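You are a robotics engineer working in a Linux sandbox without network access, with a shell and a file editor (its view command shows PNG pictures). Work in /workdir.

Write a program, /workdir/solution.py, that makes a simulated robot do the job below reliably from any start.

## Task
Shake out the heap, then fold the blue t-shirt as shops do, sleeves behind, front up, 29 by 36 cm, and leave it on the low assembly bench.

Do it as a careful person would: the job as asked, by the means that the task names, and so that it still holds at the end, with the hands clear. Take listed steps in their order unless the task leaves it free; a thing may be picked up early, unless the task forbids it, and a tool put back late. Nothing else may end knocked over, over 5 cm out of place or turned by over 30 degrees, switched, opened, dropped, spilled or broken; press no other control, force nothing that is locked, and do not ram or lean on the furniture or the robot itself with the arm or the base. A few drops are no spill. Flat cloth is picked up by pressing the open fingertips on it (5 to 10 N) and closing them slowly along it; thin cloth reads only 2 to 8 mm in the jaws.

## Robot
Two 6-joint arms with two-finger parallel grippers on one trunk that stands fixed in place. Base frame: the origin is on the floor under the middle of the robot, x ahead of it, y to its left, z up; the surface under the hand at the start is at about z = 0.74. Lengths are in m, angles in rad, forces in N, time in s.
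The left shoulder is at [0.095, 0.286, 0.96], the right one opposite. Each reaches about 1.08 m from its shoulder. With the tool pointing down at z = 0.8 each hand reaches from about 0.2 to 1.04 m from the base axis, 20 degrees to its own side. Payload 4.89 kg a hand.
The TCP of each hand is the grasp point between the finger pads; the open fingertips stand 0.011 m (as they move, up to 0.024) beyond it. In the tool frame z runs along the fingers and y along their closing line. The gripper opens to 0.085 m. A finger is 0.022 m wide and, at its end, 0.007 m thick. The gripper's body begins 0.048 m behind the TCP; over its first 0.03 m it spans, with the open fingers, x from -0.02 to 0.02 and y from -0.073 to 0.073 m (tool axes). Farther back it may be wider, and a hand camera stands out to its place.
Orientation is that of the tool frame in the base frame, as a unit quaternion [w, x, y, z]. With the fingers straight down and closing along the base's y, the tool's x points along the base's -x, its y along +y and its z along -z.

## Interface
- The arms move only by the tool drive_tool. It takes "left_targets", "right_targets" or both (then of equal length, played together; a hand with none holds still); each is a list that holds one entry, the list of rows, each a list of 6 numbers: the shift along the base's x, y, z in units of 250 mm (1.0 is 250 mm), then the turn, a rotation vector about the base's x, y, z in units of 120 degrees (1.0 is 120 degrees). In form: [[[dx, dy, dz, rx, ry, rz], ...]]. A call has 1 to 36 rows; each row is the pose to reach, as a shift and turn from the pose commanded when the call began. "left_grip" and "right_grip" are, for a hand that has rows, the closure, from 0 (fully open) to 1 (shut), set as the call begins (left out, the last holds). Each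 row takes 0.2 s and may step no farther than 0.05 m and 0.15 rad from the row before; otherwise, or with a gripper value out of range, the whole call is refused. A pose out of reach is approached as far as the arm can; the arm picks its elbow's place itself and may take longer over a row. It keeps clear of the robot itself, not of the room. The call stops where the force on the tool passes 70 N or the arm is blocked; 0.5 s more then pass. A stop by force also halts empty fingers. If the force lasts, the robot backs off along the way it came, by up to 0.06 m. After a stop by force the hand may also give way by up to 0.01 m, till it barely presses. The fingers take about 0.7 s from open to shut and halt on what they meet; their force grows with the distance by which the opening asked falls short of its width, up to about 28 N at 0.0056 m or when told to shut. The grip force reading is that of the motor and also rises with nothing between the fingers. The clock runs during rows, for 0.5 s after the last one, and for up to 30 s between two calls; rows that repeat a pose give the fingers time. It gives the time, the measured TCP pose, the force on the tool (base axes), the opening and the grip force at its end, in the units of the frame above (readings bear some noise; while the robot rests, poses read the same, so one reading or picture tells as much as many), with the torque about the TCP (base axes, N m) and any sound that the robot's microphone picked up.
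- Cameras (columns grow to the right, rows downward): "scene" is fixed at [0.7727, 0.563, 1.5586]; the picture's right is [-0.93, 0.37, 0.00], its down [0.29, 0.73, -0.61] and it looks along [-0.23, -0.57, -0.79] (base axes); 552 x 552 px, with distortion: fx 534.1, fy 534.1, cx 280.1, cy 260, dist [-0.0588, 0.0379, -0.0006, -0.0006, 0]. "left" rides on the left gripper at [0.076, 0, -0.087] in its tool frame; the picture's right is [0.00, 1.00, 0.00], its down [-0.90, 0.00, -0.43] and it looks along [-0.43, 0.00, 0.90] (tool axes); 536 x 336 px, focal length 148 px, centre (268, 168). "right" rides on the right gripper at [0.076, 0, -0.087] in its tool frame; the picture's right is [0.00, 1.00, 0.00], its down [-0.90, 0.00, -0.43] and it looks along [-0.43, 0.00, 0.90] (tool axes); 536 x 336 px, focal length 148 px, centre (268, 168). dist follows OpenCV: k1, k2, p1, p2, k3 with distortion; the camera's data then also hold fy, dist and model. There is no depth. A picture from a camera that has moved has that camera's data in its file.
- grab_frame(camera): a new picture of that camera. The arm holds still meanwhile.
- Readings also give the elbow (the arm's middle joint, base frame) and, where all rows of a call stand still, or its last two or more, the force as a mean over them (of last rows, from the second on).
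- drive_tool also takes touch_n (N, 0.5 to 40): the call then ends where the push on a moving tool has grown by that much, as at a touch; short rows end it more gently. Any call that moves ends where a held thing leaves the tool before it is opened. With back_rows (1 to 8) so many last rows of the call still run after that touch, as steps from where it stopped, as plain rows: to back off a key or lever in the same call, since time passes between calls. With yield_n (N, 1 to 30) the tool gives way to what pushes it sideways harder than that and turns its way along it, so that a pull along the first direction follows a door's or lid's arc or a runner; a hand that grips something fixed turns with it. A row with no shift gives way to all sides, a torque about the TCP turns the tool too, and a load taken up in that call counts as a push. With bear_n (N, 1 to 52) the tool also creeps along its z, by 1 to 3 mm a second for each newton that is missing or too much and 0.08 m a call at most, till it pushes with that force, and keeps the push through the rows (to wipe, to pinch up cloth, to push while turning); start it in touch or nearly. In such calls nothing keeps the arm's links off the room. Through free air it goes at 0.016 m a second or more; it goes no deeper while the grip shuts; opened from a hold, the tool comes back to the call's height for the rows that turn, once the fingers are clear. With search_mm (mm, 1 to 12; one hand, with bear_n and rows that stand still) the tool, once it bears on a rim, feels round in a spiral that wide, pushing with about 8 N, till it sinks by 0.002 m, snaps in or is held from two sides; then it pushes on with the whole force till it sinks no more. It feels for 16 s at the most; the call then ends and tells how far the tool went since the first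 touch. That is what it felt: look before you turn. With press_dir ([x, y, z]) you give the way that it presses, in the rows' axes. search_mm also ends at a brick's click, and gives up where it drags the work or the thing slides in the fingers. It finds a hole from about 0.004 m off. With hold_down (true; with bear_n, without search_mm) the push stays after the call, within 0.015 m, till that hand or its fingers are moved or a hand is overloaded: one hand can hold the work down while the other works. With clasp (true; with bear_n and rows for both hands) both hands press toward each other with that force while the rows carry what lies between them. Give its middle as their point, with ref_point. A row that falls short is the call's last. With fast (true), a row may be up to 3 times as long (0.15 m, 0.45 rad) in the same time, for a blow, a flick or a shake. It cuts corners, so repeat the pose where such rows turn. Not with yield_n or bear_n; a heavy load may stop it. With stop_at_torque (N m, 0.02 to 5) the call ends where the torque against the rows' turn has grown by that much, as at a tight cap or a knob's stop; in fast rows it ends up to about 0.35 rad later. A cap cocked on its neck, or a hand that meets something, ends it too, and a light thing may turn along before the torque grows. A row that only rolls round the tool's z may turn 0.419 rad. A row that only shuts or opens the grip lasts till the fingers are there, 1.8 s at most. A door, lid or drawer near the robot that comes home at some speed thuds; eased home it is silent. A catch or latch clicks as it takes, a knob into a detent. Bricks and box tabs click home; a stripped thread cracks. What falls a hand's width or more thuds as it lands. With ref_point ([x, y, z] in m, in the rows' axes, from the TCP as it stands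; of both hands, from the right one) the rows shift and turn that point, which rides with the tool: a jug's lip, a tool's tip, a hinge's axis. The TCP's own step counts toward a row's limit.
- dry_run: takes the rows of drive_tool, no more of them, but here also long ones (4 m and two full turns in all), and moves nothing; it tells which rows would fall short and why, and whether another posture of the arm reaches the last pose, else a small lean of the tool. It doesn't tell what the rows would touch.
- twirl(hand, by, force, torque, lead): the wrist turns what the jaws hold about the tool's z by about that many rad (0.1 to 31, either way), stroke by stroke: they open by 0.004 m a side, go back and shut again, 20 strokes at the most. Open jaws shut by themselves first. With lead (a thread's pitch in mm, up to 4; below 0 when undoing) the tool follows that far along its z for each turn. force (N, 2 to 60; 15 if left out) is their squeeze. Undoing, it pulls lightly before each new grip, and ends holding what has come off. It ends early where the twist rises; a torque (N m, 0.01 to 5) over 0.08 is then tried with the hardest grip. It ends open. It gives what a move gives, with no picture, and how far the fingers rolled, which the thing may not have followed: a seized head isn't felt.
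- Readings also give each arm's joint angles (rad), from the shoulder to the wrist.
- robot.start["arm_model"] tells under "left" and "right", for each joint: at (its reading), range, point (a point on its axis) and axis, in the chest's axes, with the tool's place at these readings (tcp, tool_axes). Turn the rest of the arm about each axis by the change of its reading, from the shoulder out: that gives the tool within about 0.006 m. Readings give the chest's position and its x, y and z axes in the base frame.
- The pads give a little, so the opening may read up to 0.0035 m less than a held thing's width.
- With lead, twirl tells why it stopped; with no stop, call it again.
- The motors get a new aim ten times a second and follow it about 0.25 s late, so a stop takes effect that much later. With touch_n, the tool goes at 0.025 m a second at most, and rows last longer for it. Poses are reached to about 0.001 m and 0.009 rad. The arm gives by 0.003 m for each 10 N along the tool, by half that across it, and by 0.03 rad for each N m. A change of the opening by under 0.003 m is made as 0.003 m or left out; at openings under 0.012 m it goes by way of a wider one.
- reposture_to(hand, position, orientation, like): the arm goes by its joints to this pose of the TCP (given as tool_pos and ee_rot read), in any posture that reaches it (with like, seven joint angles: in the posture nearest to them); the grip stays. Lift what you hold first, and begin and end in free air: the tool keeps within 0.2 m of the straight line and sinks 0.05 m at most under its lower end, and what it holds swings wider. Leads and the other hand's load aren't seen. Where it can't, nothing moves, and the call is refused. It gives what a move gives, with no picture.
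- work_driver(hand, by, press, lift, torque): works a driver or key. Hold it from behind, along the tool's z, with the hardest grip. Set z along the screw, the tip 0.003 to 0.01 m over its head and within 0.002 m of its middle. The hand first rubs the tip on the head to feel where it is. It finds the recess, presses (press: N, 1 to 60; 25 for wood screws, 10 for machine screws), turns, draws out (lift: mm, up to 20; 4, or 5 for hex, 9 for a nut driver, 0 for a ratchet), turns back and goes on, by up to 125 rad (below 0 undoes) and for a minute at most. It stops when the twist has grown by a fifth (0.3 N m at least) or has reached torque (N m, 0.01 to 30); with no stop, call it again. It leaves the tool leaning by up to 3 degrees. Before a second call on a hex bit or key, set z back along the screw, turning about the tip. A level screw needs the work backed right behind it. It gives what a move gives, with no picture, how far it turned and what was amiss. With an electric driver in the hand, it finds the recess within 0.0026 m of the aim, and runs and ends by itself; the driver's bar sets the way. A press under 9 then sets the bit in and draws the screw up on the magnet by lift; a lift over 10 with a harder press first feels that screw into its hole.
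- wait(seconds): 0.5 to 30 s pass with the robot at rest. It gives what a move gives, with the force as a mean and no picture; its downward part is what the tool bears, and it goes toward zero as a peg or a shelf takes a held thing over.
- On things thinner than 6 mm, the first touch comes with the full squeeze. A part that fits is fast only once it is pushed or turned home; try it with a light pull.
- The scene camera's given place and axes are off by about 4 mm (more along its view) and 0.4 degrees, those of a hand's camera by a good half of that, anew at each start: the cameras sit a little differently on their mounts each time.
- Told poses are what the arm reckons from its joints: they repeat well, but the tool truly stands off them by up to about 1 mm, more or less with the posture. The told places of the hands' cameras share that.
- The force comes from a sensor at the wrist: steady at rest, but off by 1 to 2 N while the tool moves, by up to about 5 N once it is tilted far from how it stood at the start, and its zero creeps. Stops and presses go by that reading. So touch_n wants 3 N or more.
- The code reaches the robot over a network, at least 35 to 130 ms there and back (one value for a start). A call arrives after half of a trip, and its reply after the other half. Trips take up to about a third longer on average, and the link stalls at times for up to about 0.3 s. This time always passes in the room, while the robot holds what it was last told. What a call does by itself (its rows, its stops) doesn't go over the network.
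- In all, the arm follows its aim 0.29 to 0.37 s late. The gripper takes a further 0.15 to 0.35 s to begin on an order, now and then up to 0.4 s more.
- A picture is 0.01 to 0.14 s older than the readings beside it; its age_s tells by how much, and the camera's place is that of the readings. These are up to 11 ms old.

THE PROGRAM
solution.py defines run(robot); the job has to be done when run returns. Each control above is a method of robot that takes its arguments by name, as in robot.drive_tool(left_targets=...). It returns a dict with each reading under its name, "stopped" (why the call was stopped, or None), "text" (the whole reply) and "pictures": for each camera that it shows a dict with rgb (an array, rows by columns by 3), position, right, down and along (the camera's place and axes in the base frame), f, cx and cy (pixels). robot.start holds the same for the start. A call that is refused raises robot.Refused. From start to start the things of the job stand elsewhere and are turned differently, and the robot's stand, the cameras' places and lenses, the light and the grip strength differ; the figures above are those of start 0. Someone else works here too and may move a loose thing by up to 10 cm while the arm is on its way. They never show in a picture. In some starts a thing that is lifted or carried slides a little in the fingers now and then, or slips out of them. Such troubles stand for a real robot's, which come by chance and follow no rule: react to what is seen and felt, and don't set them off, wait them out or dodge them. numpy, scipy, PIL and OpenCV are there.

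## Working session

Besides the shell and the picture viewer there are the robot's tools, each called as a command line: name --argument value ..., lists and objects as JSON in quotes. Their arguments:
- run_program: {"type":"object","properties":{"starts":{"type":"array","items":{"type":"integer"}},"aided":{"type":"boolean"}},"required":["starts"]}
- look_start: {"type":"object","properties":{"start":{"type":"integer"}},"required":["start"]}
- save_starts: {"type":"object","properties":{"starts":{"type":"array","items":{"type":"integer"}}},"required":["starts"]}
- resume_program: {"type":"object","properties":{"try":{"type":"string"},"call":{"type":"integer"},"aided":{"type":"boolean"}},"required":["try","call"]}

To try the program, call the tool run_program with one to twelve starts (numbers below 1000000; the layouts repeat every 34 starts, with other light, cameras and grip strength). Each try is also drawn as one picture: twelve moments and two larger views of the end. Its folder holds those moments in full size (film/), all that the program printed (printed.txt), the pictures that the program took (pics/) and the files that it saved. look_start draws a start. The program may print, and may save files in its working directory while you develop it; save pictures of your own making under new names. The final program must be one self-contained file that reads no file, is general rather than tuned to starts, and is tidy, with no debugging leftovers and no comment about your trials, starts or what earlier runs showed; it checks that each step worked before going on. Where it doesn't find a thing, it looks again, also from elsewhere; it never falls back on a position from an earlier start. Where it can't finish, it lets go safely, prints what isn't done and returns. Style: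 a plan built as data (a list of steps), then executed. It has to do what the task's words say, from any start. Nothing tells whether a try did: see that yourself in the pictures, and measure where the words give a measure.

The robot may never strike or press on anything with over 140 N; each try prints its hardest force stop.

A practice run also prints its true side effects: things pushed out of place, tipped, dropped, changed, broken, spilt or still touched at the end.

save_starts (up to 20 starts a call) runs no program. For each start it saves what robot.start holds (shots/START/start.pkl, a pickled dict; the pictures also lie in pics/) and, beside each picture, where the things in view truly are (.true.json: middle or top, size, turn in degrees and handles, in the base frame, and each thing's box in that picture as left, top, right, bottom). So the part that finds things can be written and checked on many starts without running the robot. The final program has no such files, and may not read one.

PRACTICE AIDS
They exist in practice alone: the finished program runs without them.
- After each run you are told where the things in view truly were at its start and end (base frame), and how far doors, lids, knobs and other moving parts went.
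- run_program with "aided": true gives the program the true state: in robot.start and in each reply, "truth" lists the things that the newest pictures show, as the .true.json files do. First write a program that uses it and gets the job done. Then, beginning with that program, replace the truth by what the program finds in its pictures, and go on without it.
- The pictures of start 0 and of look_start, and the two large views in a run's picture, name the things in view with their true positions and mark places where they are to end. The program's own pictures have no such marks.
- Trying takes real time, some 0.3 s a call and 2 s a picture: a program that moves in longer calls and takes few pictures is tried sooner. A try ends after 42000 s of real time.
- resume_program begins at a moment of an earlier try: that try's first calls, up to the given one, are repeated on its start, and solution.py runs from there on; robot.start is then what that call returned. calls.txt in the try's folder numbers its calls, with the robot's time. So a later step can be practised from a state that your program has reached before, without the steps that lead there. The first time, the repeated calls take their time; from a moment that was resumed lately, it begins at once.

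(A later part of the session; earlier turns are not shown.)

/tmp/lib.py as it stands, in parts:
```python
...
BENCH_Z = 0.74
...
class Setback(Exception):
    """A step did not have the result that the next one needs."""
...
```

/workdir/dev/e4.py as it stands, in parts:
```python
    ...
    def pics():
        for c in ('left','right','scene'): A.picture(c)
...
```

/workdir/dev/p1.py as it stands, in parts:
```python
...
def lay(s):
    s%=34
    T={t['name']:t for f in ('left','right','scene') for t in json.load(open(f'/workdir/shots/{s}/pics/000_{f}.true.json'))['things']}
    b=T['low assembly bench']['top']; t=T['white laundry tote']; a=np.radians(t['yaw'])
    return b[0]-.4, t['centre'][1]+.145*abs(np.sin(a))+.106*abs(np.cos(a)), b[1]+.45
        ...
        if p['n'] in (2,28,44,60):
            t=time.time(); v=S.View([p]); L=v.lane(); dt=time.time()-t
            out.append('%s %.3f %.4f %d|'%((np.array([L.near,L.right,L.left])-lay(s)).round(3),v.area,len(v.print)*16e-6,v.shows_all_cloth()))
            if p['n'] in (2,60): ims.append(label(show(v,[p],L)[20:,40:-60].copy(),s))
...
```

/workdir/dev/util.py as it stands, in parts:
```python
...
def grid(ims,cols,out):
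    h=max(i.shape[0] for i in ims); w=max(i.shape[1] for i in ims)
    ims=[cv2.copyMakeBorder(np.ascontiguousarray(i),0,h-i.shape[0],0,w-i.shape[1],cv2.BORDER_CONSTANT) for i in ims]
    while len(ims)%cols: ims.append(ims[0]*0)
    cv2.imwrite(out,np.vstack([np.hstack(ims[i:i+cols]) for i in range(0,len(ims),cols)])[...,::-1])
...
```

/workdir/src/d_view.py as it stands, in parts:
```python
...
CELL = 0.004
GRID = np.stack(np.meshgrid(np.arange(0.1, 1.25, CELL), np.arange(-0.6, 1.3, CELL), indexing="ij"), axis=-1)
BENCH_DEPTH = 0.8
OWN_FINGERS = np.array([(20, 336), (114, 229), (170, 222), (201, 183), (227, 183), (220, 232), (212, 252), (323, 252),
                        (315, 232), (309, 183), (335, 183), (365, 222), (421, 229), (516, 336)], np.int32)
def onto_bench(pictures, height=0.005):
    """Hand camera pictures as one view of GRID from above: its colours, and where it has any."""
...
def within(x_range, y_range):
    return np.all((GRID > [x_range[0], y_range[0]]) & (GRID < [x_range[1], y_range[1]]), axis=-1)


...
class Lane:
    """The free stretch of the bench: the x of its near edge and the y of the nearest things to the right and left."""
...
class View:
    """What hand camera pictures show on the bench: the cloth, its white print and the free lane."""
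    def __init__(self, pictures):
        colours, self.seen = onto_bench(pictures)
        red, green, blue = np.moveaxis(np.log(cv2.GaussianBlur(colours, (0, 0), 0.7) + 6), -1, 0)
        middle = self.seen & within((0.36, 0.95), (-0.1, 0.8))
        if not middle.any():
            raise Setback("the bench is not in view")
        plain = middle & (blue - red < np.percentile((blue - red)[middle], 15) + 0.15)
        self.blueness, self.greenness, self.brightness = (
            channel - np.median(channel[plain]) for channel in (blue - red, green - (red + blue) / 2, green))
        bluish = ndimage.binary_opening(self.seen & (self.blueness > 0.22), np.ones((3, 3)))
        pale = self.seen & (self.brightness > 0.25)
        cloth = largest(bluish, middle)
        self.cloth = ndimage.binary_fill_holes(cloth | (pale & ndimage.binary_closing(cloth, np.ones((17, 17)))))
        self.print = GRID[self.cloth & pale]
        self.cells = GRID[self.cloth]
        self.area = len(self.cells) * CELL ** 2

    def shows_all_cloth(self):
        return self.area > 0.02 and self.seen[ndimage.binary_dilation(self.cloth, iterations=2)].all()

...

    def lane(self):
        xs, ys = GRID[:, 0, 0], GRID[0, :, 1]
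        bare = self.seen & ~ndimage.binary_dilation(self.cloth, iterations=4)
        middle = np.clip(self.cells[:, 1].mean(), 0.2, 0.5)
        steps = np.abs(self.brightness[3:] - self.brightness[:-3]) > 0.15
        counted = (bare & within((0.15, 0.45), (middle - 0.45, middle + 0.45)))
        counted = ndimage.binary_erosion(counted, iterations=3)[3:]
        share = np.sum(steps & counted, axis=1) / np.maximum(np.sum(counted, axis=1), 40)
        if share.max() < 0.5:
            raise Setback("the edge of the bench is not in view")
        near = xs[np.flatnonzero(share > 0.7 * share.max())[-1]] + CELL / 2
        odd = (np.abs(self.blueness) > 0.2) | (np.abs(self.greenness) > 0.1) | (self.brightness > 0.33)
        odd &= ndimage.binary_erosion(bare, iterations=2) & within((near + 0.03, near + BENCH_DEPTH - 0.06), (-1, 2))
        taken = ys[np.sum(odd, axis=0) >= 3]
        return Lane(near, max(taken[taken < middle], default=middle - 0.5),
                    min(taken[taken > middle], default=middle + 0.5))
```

View /workdir/v/a.png

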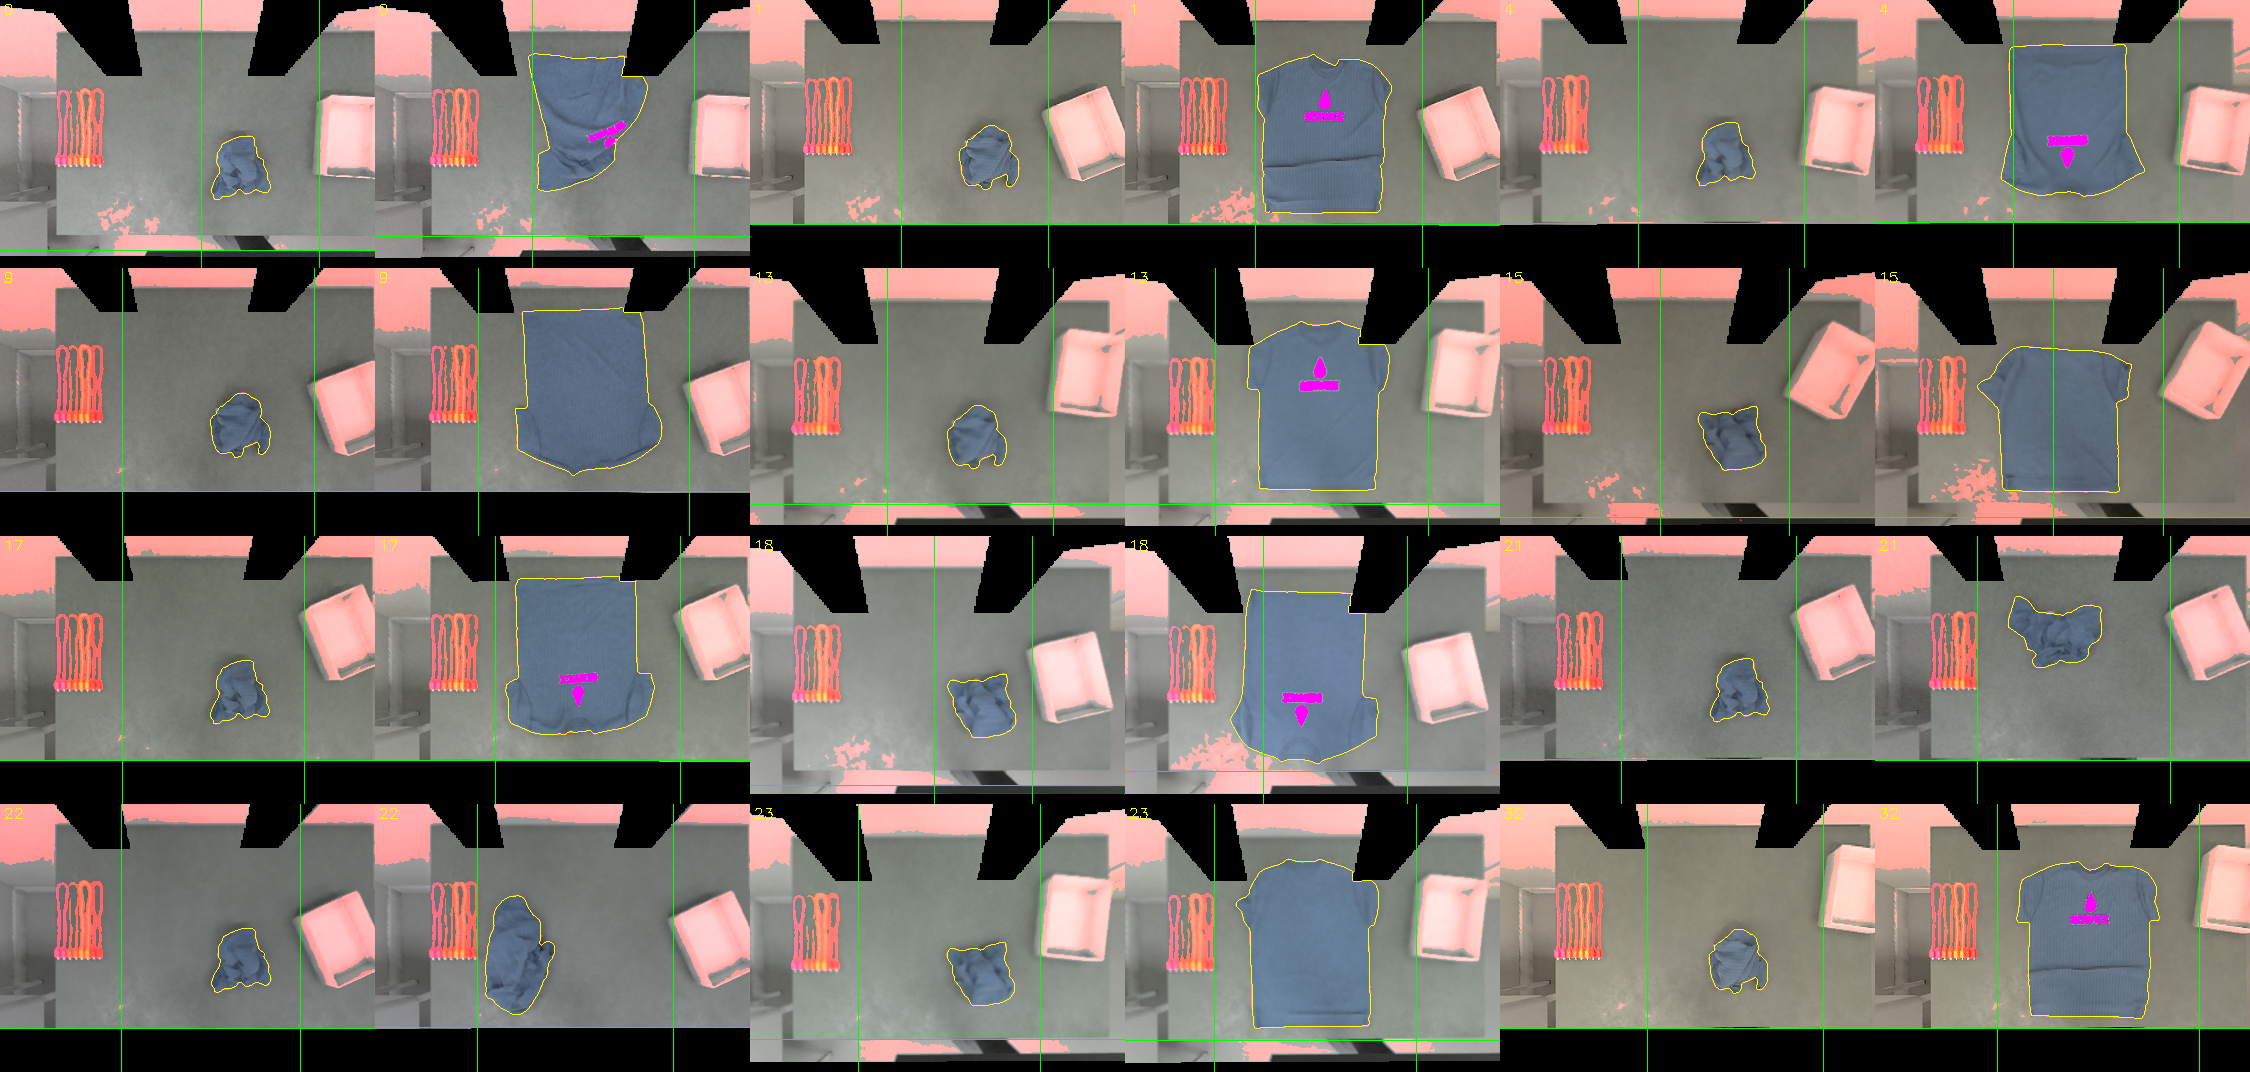

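```bash
cd /workdir; python3 - <<'E'
s=open('src/d_view.py').read()
i=s.index('    def lane(self):')
s=s[:i]+'''    def near_edge(self):
        """The x of the last straight line across the view before the plain bench top begins."""
        bare = ndimage.binary_erosion(self.seen & ~self.cloth, iterations=4) & within((0.15, 0.48), (-0.1, 0.8))
        steps = sum(np.abs(ndimage.uniform_filter1d(np.roll(channel, -2, 0) - np.roll(channel, 2, 0), 15, axis=1))
                    for channel in (self.brightness, self.blueness))
        share = np.sum((steps > 0.09) & bare, axis=1) / np.maximum(np.sum(bare, axis=1), 60)
        if share.max() < 0.6:
            raise Setback("the edge of the bench is not in view")
        return GRID[np.flatnonzero(share >= 0.6)[-1], 0, 0] - CELL

    def lane(self, near):
        """White things are taken to be as high as a tote, and so to stand nearer to the camera than they seem."""
        others = (ndimage.binary_erosion(self.seen & ~self.cloth, iterations=5)
                  & within((near + 0.03, near + BENCH_DEPTH - 0.06), (-1, 2)))
        coloured = others & ((np.abs(self.blueness) > 0.2) | (np.abs(self.greenness) > 0.1))
        white = ndimage.binary_opening(others & (self.brightness > 0.55), np.ones((2, 2)))
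        ys, middle = GRID[0, :, 1], self.camera[1]
        nearer = 1 - TOTE_HEIGHT / (self.camera[2] - BENCH_Z)
        taken = np.r_[ys[coloured.sum(axis=0) >= 3], middle + nearer * (ys[white.sum(axis=0) >= 3] - middle)]
        return Lane(near, max(taken[taken < middle], default=middle - 0.5),
                    min(taken[taken > middle], default=middle + 0.5))


'''
s=s.replace("        colours, self.seen = onto_bench(pictures)\n","        self.camera = pictures[0][\"position\"]\n        colours, self.seen = onto_bench(pictures)\n").replace("BENCH_DEPTH = 0.8\n","BENCH_DEPTH, TOTE_HEIGHT = 0.8, 0.075\n")
open('src/d_view.py','w').write(s)
s=open('dev/p1.py').read()
s=s.replace("L=v.lane()","L=v.lane(v.near_edge())").replace("'%s %.3f %.4f %d|'%((np.array([L.near,L.right,L.left])-lay(s)).round(3),v.area,len(v.print)*16e-6,v.shows_all_cloth())","'%s %.2f %.2f|'%((np.array([L.near,L.right,L.left])-lay(s)).round(3),v.brightness[S.within((L.near+.03,.9),(lay(s)[1]+.02,lay(s)[2]))&~S.ndimage.binary_dilation(v.cloth,iterations=3)].max(),np.percentile(v.brightness[v.seen&S.within((L.near+.03,.9),(lay(s)[1]-.2,lay(s)[1]))],80))").replace('> 0.33','> 0.55')
open('dev/p1.py','w').write(s)
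E
cat src/*.py > /tmp/lib.py; python3 dev/p1.py
```

```text
0 [-0.003 -0.008 -0.006] 0.44 0.61| [-0.003 -0.005 -0.006] 0.43 0.60| [-0.003 -0.005 -0.006] 0.44 0.60| [-0.003 -0.008 -0.006] 0.42 0.60| 0.05Traceback (most recent call last):
  File "/workdir/dev/p1.py", line 26, in <module>
    t=time.time(); v=S.View([p]); L=v.lane(v.near_edge()); dt=time.time()-t
                                           ~~~~~~~~~~~^^
  File "/tmp/lib.py", line 325, in near_edge
    raise Setback("the edge of the bench is not in view")
lib.Setback: the edge of the bench is not in view
```

```bash
cd /workdir; cat > dev/p2.py <<'E'
import sys,time; sys.path[:0]=['dev','/tmp','.']
from p1 import *
from scipy import ndimage
ims=[]
for s in (0,1,4,9,13,15,17,18,21,22,23,32):
    p=[p for p in pics(f'runs/005_start{s}') if p['n']==2][0]; v=S.View([p])
    bare = ndimage.binary_erosion(v.seen & ~v.cloth, iterations=4) & S.within((0.15, 0.48), (-0.1, 0.8))
    steps = sum(np.abs(ndimage.uniform_filter1d(np.roll(c, -2, 0) - np.roll(c, 2, 0), 15, axis=1)) for c in (v.brightness, v.blueness))
    i=int(round((lay(s)[0]-.1)/S.CELL))
    for th in (0.05,):
        share = np.sum((steps > th) & bare, axis=1) / np.maximum(np.sum(bare, axis=1), 60)
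        print(s,round(lay(s)[0],3),share[i-4:i+6].round(2),share[i+6:].max().round(2))
    c,_=S.onto_bench([p]); im=(255*(c/255)**.7).astype(np.uint8)
    ims.append(cv2.resize(im[:85,90:400][::-1,::-1],None,fx=2,fy=2))
grid(ims,3,'v/a.png')
E
python3 dev/p2.py
```

```text
0 0.235 [0.78 0.92 0.94 0.93 0.88 0.16 0.   0.   0.   0.  ] 0.18
1 0.285 [0.   0.   0.   0.   0.   0.   0.   0.   0.   0.01] 0.15
4 0.285 [0.   0.   0.   0.   0.   0.18 0.52 0.04 0.   0.03] 0.17
9 0.285 [0. 0. 0. 0. 0. 0. 0. 0. 0. 0.] 0.15
13 0.235 [0.71 0.95 0.96 0.96 0.93 0.76 0.   0.   0.   0.  ] 0.18
15 0.235 [0.49 0.81 0.9  0.92 0.85 0.4  0.06 0.   0.   0.  ] 0.12
17 0.285 [0.   0.   0.   0.   0.   0.   0.   0.   0.01 0.  ] 0.16
18 0.235 [0.32 0.87 0.94 0.95 0.93 0.8  0.24 0.   0.   0.  ] 0.14
21 0.285 [0.   0.   0.   0.   0.   0.76 0.5  0.   0.   0.  ] 0.18
22 0.285 [0. 0. 0. 0. 0. 0. 0. 0. 0. 0.] 0.14
23 0.235 [0.67 0.95 0.95 0.93 0.85 0.62 0.32 0.   0.   0.  ] 0.1
32 0.285 [0.   0.   0.   0.   0.   0.58 0.   0.   0.   0.  ] 0.13
```

View /workdir/v/a.png

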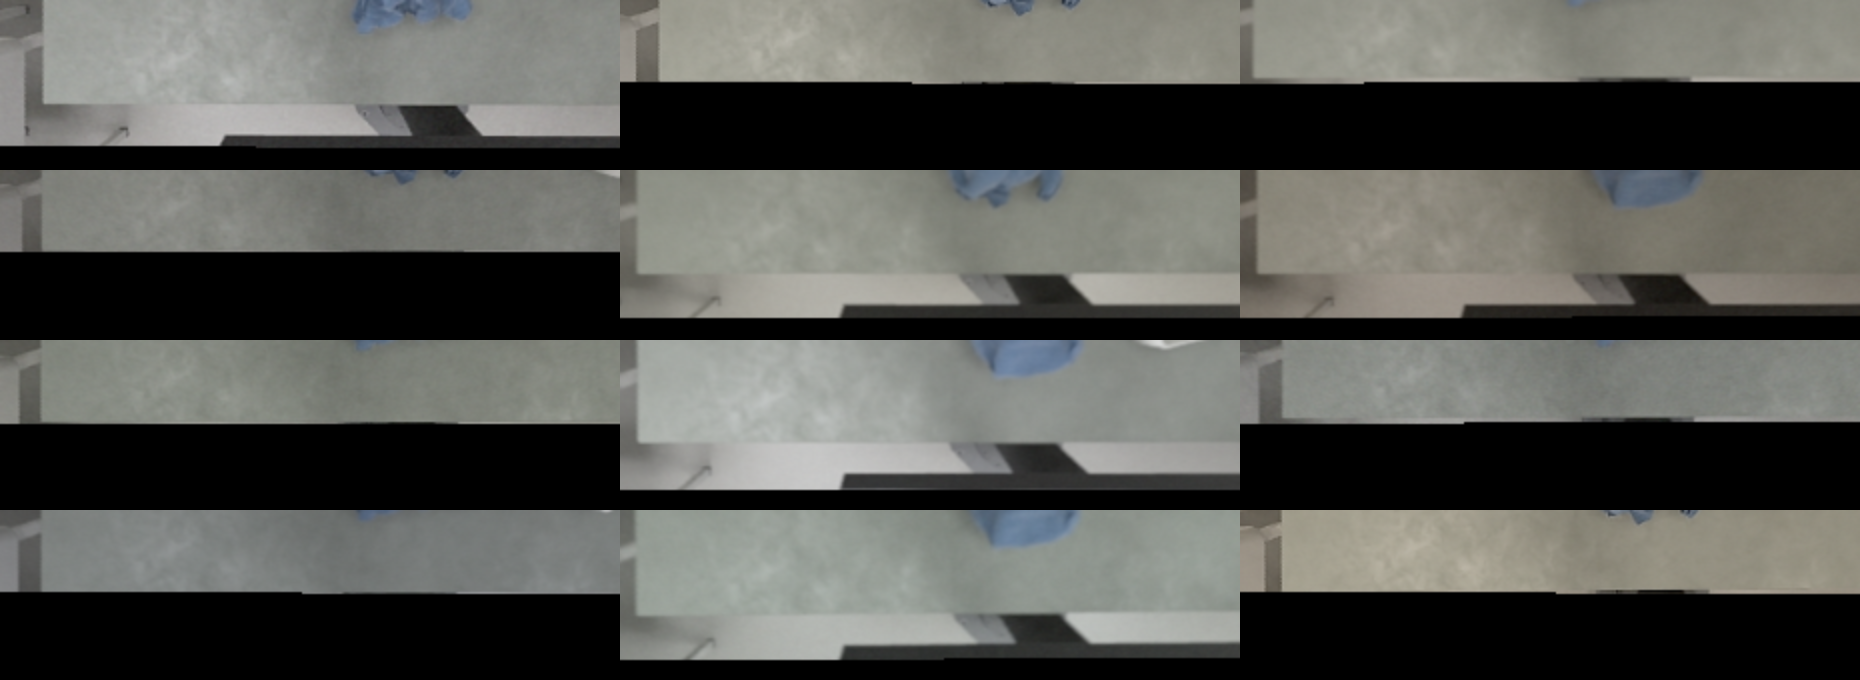

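```bash
cd /workdir; sed -i 's/steps > 0.09/steps > 0.05/; s/\[-1\], 0, 0\] - CELL$/[-1], 0, 0]/' src/d_view.py; sed -i 's/L=v.lane(v.near_edge())/L=v.lane(v.near_edge() if lay(s)[0]<.25 else lay(s)[0])/' dev/p1.py; cat src/*.py > /tmp/lib.py; python3 dev/p1.py
```

```text
0 [ 0.001 -0.008 -0.006] 0.44 0.61| [ 0.057 -0.005 -0.006] 0.36 0.61| [ 0.101 -0.005 -0.006] 0.31 0.62| [ 0.001 -0.008 -0.006] 0.42 0.60| 0.05
1 [ 0.    -0.003  0.002] 0.43 0.59| [0.    0.004 0.002] 0.45 0.62| [ 0.    -0.01   0.002] 0.41 0.57| [0.    0.001 0.002] 0.45 0.61| 0.05
4 [0.    0.003 0.004] 0.38 0.65| [0.    0.003 0.004] 0.40 0.67| [0.    0.    0.004] 0.34 0.61| [0.    0.004 0.004] 0.37 0.65| 0.05
9 [ 0.    -0.002 -0.002] 0.36 0.60| [ 0.    -0.006 -0.006] 0.35 0.61| [ 0.    -0.006 -0.002] 0.37 0.62| [ 0.    -0.005 -0.006] 0.33 0.60| 0.05
13 [ 0.005 -0.003 -0.004] 0.36 0.60| [ 0.077  0.001 -0.004] 0.25 0.63| [ 0.005 -0.007 -0.004] 0.33 0.57| [ 0.005 -0.003 -0.004] 0.34 0.57| 0.05
15 [ 0.001 -0.012 -0.004] 0.42 0.49| [ 0.001 -0.016 -0.004] 0.41 0.50| [ 0.001 -0.002 -0.004] 0.44 0.53| [ 0.001 -0.002 -0.004] 0.47 0.53| 0.11
17 [ 0.    -0.01  -0.002] 0.35 0.58| [ 0.    -0.002 -0.002] 0.42 0.58| [ 0.    -0.002 -0.002] 0.36 0.59| [ 0.    -0.013 -0.002] 0.35 0.57| 0.05
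18 [ 0.005 -0.008 -0.004] 0.43 0.54| [ 0.005 -0.004 -0.004] 0.44 0.58| [ 0.005 -0.001 -0.004] 0.47 0.60| [ 0.005 -0.008 -0.004] 0.46 0.58| 0.05
21 [ 0.    -0.013 -0.002] 0.35 0.57| [ 0.    -0.006 -0.006] 0.32 0.58| [ 0.    -0.009 -0.002] 0.34 0.58| [ 0.     0.001 -0.002] 0.33 0.56| 0.05
22 [ 0.    -0.009 -0.002] 0.35 0.60| [ 0.    -0.006 -0.006] 0.34 0.62| [ 0.    -0.009 -0.002] 0.36 0.61| [ 0.    -0.006 -0.002] 0.33 0.61| 0.04
23 [0.005 0.003 0.   ] 0.34 0.61| [0.005 0.003 0.   ] 0.34 0.63| [ 0.005 -0.     0.   ] 0.31 0.58| [ 0.005 -0.     0.   ] 0.32 0.59| 0.05
32 [ 0.     0.008 -0.002] 0.36 0.57| [ 0.     0.012 -0.002] 0.37 0.59| [ 0.     0.005 -0.002] 0.33 0.54| [ 0.     0.012 -0.002] 0.36 0.57| 0.11
```

```bash
cd /workdir; ls dev; cat dev/chain.py; tail -n 25 dev/chain[2-9]*.py | cut -c1-260; sed -n 50,64p runs/005_start13/log.txt | cut -c1-220
```

```text
chain.py
chain2.py
e1.py
e2.py
e3.py
e4.py
e5.py
feas.py
feas2.py
fitbody.py
fitcol.py
fitcol2.py
hang.py
heaps.py
lib0.py
mock0.py
mont.py
overview.py
p1.py
p2.py
proxy.py
util.py
v10.py
v11.py
v5.py
v5b.py
v8.py
v9.py
import numpy as np, cv2
def sim(paths,L=0.66,n=26,mu=0.6,drag=2.0,dts=None,lag=0.12,T=4.2):
    """paths: list of row lists (x,z); batch simulation"""
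    B=len(paths); dt=0.001; l=L/n
    ts=np.arange(0,T,dt); H=np.zeros((len(ts),B,2))
    for b,p in enumerate(paths):
        p=np.array(p); t=np.arange(len(p))*(0.2 if dts is None else dts[b])
        for k in range(2): H[:,b,k]=np.interp(ts,t,p[:,k])
    h=H[0].copy(); X=h[:,None]+np.arange(n+1)[None,:,None]*np.array([0,-l]); V=X*0; fr=[]
    w=np.ones(n+1); w[0]=0
    for i in range(len(ts)):
        h+=(H[i]-h)*dt/lag
        t=np.gradient(X,axis=1); t/=np.linalg.norm(t,axis=2,keepdims=True)+1e-9; nr=t[...,::-1]*[1,-1]; vn=(V*nr).sum(2,keepdims=True)
        V-=dt*(drag*np.abs(vn)*vn*nr+0.3*V); V[...,1]-=9.81*dt
        c=X[:,:-2]-2*X[:,1:-1]+X[:,2:]; k=9.81*0.028**3/l**4
        V[:,:-2]-=dt*k*c; V[:,2:]-=dt*k*c; V[:,1:-1]+=2*dt*k*c
        P=X+dt*V; P[:,0]=h
        for it in range(4):
            for o in (0,1):
                a=np.arange(o,n,2); d=P[:,a+1]-P[:,a]; m=np.linalg.norm(d,axis=2,keepdims=True); e=d*(m-l)/m/(w[a]+w[a+1])[None,:,None]
                P[:,a]+=e*w[a][None,:,None]; P[:,a+1]-=e*w[a+1][None,:,None]
        pen=np.maximum(-P[...,1],0); P[...,1]+=pen; s=P[...,0]-X[...,0]; P[...,0]-=np.clip(s,-mu*pen,mu*pen)
        V=(P-X)/dt; X=P
        if i%100==0: fr.append(X.copy())
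    return np.array(fr)
def draw(fr,names,out,cols=6):
    ims=[]
    for b in range(fr.shape[1]):
        im=np.full((220,300,3),255,np.uint8)
        for k,X in enumerate(fr[:,b]):
            cv2.polylines(im,[np.c_[(X[:,0]-0.2)*280,210-X[:,1]*280].astype(np.int32)],False,(int(255-k*6),80,int(k*6)),1,cv2.LINE_AA)
        cv2.putText(im,f'{names[b]} {fr[-1,b,-1,0]:.2f}/{fr[:,b,-1,0].max():.2f}',(3,12),0,0.4,(0,0,0)); ims.append(im)
    while len(ims)%cols: ims.append(ims[0]*0)
    cv2.imwrite(out,np.vstack([np.hstack(ims[i:i+cols]) for i in range(0,len(ims),cols)]))
if __name__=='__main__':
    def seg(a,b,n): return [tuple(np.array(a)+(np.array(b)-a)*(i+1)/n) for i in range(n)]
    P=[];N=[];D=[]
    for name,mid in (('A',[(0.8,0.58),(0.75,0.46),(0.68,0.35)]),('B',[(0.8,0.66),(0.79,0.53),(0.74,0.40)]),('C',[(0.76,0.58),(0.70,0.47),(0.63,0.36)])):
      for nout in (3,4):
        for dt in (0.2,0.24,0.3):
            p=[(0.38,0.69)]+seg((0.38,0.69),(0.8,0.69),nout)+mid; p+=seg(p[-1],(0.45,0.1),4)+seg((0.45,0.1),(0.37,0.03),2)
            P.append(p); N.append(f'{name} n{nout} dt{dt}'); D.append(dt)
    draw(sim(P,dts=D),N,'v/a.png')
import sys; sys.path.insert(0,'dev'); from chain import *
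def seg(a,b,n): return [tuple(np.array(a)+(np.array(b)-a)*(i+1)/n) for i in range(n)]
P=[];N=[];D=[]
for x1,nout in ((0.38,3),(0.32,4),(0.42,3),(0.5,3)):
  for name,mid in (('d1',[(0.8,0.68),(0.8,0.66),(0.8,0.55),(0.77,0.44)]),('d2',[(0.8,0.68),(0.8,0.68),(0.8,0.62),(0.78,0.50)]),('d3',[(0.8,0.68),(0.8,0.66),(0.77,0.56),(0.72,0.45)]),('d4',[(0.8,0.68),(0.8,0.60),(0.8,0.50),(0.77,0.42)])):
        for dt in (0.2,0.23,0.27):
            p=[(x1,0.69)]+seg((x1,0.69),(0.8,0.69),nout)+mid; p+=seg(p[-1],(0.40,0.15),5)+seg((0.40,0.15),(0.30,0.03),3)
            P.append(p); N.append(f'{x1} {name} n{nout} {dt}'); D.append(dt)
for drag in (0.5,2.5):
    fr=sim(P,dts=D,drag=drag,T=4.8)
    print(drag); print(np.c_[fr[:,:,-1,0].max(0).reshape(-1,3),fr[-1,:,-1,0].reshape(-1,3)].round(2))
44 pic left survey (0.79, [[0.358, 0.59, 0.742], [0.38, 0.11, 0.748], [0.891, 0.043, 0.741], [0.895, 0.679, 0.741]], [0.835, 0.334, 0.743])
45 pic scene survey (0.79, [[0.358, 0.59, 0.742], [0.38, 0.11, 0.748], [0.891, 0.043, 0.741], [0.895, 0.679, 0.741]], [0.835, 0.334, 0.743])
   # pinch left [0.37860961 0.57584924] 1.6165976065764707 (np.float64(0.045801279781574), np.float64(0.0))
   # pinch right [0.40022637 0.12469332] 1.6165976065764707 (np.float64(0.04580127978157389), np.float64(0.0))
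46 [4772] t=82.5 two/pinch n=8 L(0.379 0.576 0.766) w50.5 F(-0.3 0.5 0.8) R(0.400 0.125 0.766) w50.5 F(0.3 -0.3 -0.3) 
47 [4923] t=83.7 two/pinch/stay n=2 L(0.378 0.576 0.763) w50.5 F(0.0 0.1 2.9) R(0.400 0.126 0.763) w50.8 F(-0.9 -0.8 5.8) 
48 [5287] t=85.8 two/pinch/stay n=3 L(0.379 0.575 0.766) w3.6 F(-1.0 -3.2 9.7) R(0.401 0.127 0.766) w2.6 F(-0.9 3.8 9.1) 
49 [5486] t=87.1 two/pinch n=2 L(0.378 0.574 0.844) w3.6 F(-0.1 -3.0 -0.5) R(0.400 0.125 0.843) w2.6 F(-0.2 3.2 0.3) 
50 [5842] t=89.7 spread/go n=9 L(0.550 0.523 1.451) w3.6 F(-0.2 0.1 -0.8) R(0.550 0.201 1.450) w2.6 F(-2.8 -0.5 -2.2) 
51 [6299] t=93.6 spread n=4 L(0.550 0.592 1.451) w3.6 F(0.5 -2.9 -0.2) R(0.551 0.133 1.449) w2.6 F(-2.8 2.3 -2.1) STOP stopped in row 4 (left hand): the force on the tool changed by as much as was asked; the commanded po
   # gap 0.4586030200511113
52 [6549] t=96.6 spread n=9 L(0.550 0.584 1.451) w3.6 F(-0.9 -0.7 -0.6) R(0.550 0.141 1.449) w2.6 F(-2.7 -0.1 -2.1) 
53 pic left spread (0.12, [[0.537, 0.586, 1.423], [0.544, 0.151, 1.431], [0.576, 0.128, 0.917], [0.565, 0.614, 0.91]], [0.586, 0.357, 0.806])
54 pic right spread (0.13, [[0.537, 0.586, 1.423], [0.544, 0.151, 1.431], [0.578, 0.128, 0.917], [0.563, 0.616, 0.91]], [0.586, 0.356, 0.805])
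55 pic scene spread (0.13, [[0.537, 0.586, 1.423], [0.544, 0.151, 1.431], [0.579, 0.128, 0.917], [0.564, 0.615, 0.91]], [0.587, 0.357, 0.806])
```

```bash
cd /workdir; sed -n 56,58p runs/005_start13/log.txt | cut -c1-200; cat > dev/chain3.py <<'E'
import sys; sys.path.insert(0,'dev'); from chain import *
def seg(a,b,n): return [tuple(np.array(a)+(np.array(b)-a)*(i+1)/n) for i in range(n)]
P=[];N=[];D=[]
p=[(0.55,0.71)]+seg((0.55,0.71),(0.8,0.71),4)+seg((0.8,0.71),(0.8,0.62),2)+seg((0.8,0.62),(0.385,0.07),12)+seg((0.385,0.07),(0.305,0.035),3)
for dt in (0.2,0.23,0.27): P.append(p); D.append(dt)
N.append('calib')
X=0.73
for pre,name0 in (([(0.4,0.69)],'rest'),([(0.62,0.69)]+seg((0.62,0.69),(0.4,0.69),3),'pump3'),([(0.62,0.69)]+seg((0.62,0.69),(0.4,0.69),2)+[(0.4,0.69)],'pump2+1'),([(0.55,0.69)]+seg((0.55,0.69),(0.4,0.69),2),'pump2s')):
  for name,mid in (('e1',[(X+.04,0.66),(X+.07,0.57),(X+.07,0.46),(X+.02,0.35)]),('e2',[(X+.02,0.68),(X+.04,0.64),(X+.07,0.52),(X+.04,0.40)]),('e3',[(X+.06,0.61),(X+.09,0.5),(X+.07,0.4)])):
        N.append(f'{name0} {name}')
        for dt in (0.2,0.23,0.27):
            p=pre+seg((0.4,0.69),(X,0.69),3)+mid; p+=seg(p[-1],(0.46,0.1),5)+seg((0.46,0.1),(0.385,0.035),2)
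            P.append(p); D.append(dt)
out=[]
for drag in (0.5,2.5):
    fr=sim(P,dts=D,drag=drag,T=5.6)
    out+=[fr[:,:,-1,0].max(0).reshape(-1,3),fr[-1,:,-1,0].reshape(-1,3)]
for n,r in zip(N,np.hstack(out)): print(f'{n:12}',r.round(2))
E
python3 dev/chain3.py
```

```text
48 [5287] t=85.8 two/pinch/stay n=3 L(0.379 0.575 0.766) w3.6 F(-1.0 -3.2 9.7) R(0.401 0.127 0.766) w2.6 F(-0.9 3.8 9.1) 
49 [5486] t=87.1 two/pinch n=2 L(0.378 0.574 0.844) w3.6 F(-0.1 -3.0 -0.5) R(0.400 0.125 0.843) w2.6 F(-0.2 3.2 0.3) 
50 [5842] t=89.7 spread/go n=9 L(0.550 0.523 1.451) w3.6 F(-0.2 0.1 -0.8) R(0.550 0.201 1.450) w2.6 F(-2.8 -0.5 -2.2) 
calib        [0.94 0.92 0.87 0.92 0.87 0.86 0.88 0.89 0.87 0.86 0.88 0.85]
rest e1      [0.89 0.91 0.9  0.84 0.89 0.9  0.77 0.8  0.82 0.68 0.79 0.82]
rest e2      [1.02 0.97 0.93 1.02 0.95 0.79 0.86 0.89 0.88 0.84 0.84 0.79]
rest e3      [0.79 0.81 0.82 0.68 0.74 0.79 0.7  0.73 0.75 0.58 0.63 0.68]
pump3 e1     [0.97 1.07 0.98 0.89 1.04 0.89 0.77 0.81 0.85 0.68 0.79 0.85]
pump3 e2     [1.1  1.05 0.97 1.04 0.97 0.79 0.86 0.91 0.9  0.84 0.84 0.84]
pump3 e3     [0.85 0.89 0.94 0.74 0.79 0.94 0.7  0.74 0.77 0.58 0.63 0.74]
pump2+1 e1   [1.14 1.08 0.97 1.04 1.04 0.84 0.79 0.83 0.86 0.68 0.79 0.86]
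pump2+1 e2   [1.13 1.07 0.96 1.04 0.94 0.74 0.88 0.93 0.88 0.88 0.89 0.79]
pump2+1 e3   [0.91 0.98 0.98 0.79 0.89 0.94 0.71 0.75 0.79 0.63 0.68 0.74]
pump2s e1    [0.89 0.99 1.02 0.79 0.94 0.94 0.76 0.8  0.85 0.68 0.79 0.85]
pump2s e2    [1.08 1.05 1.   1.04 1.   0.84 0.83 0.92 0.91 0.79 0.84 0.84]
pump2s e3    [0.8  0.86 0.91 0.74 0.79 0.89 0.68 0.73 0.77 0.58 0.63 0.74]
```

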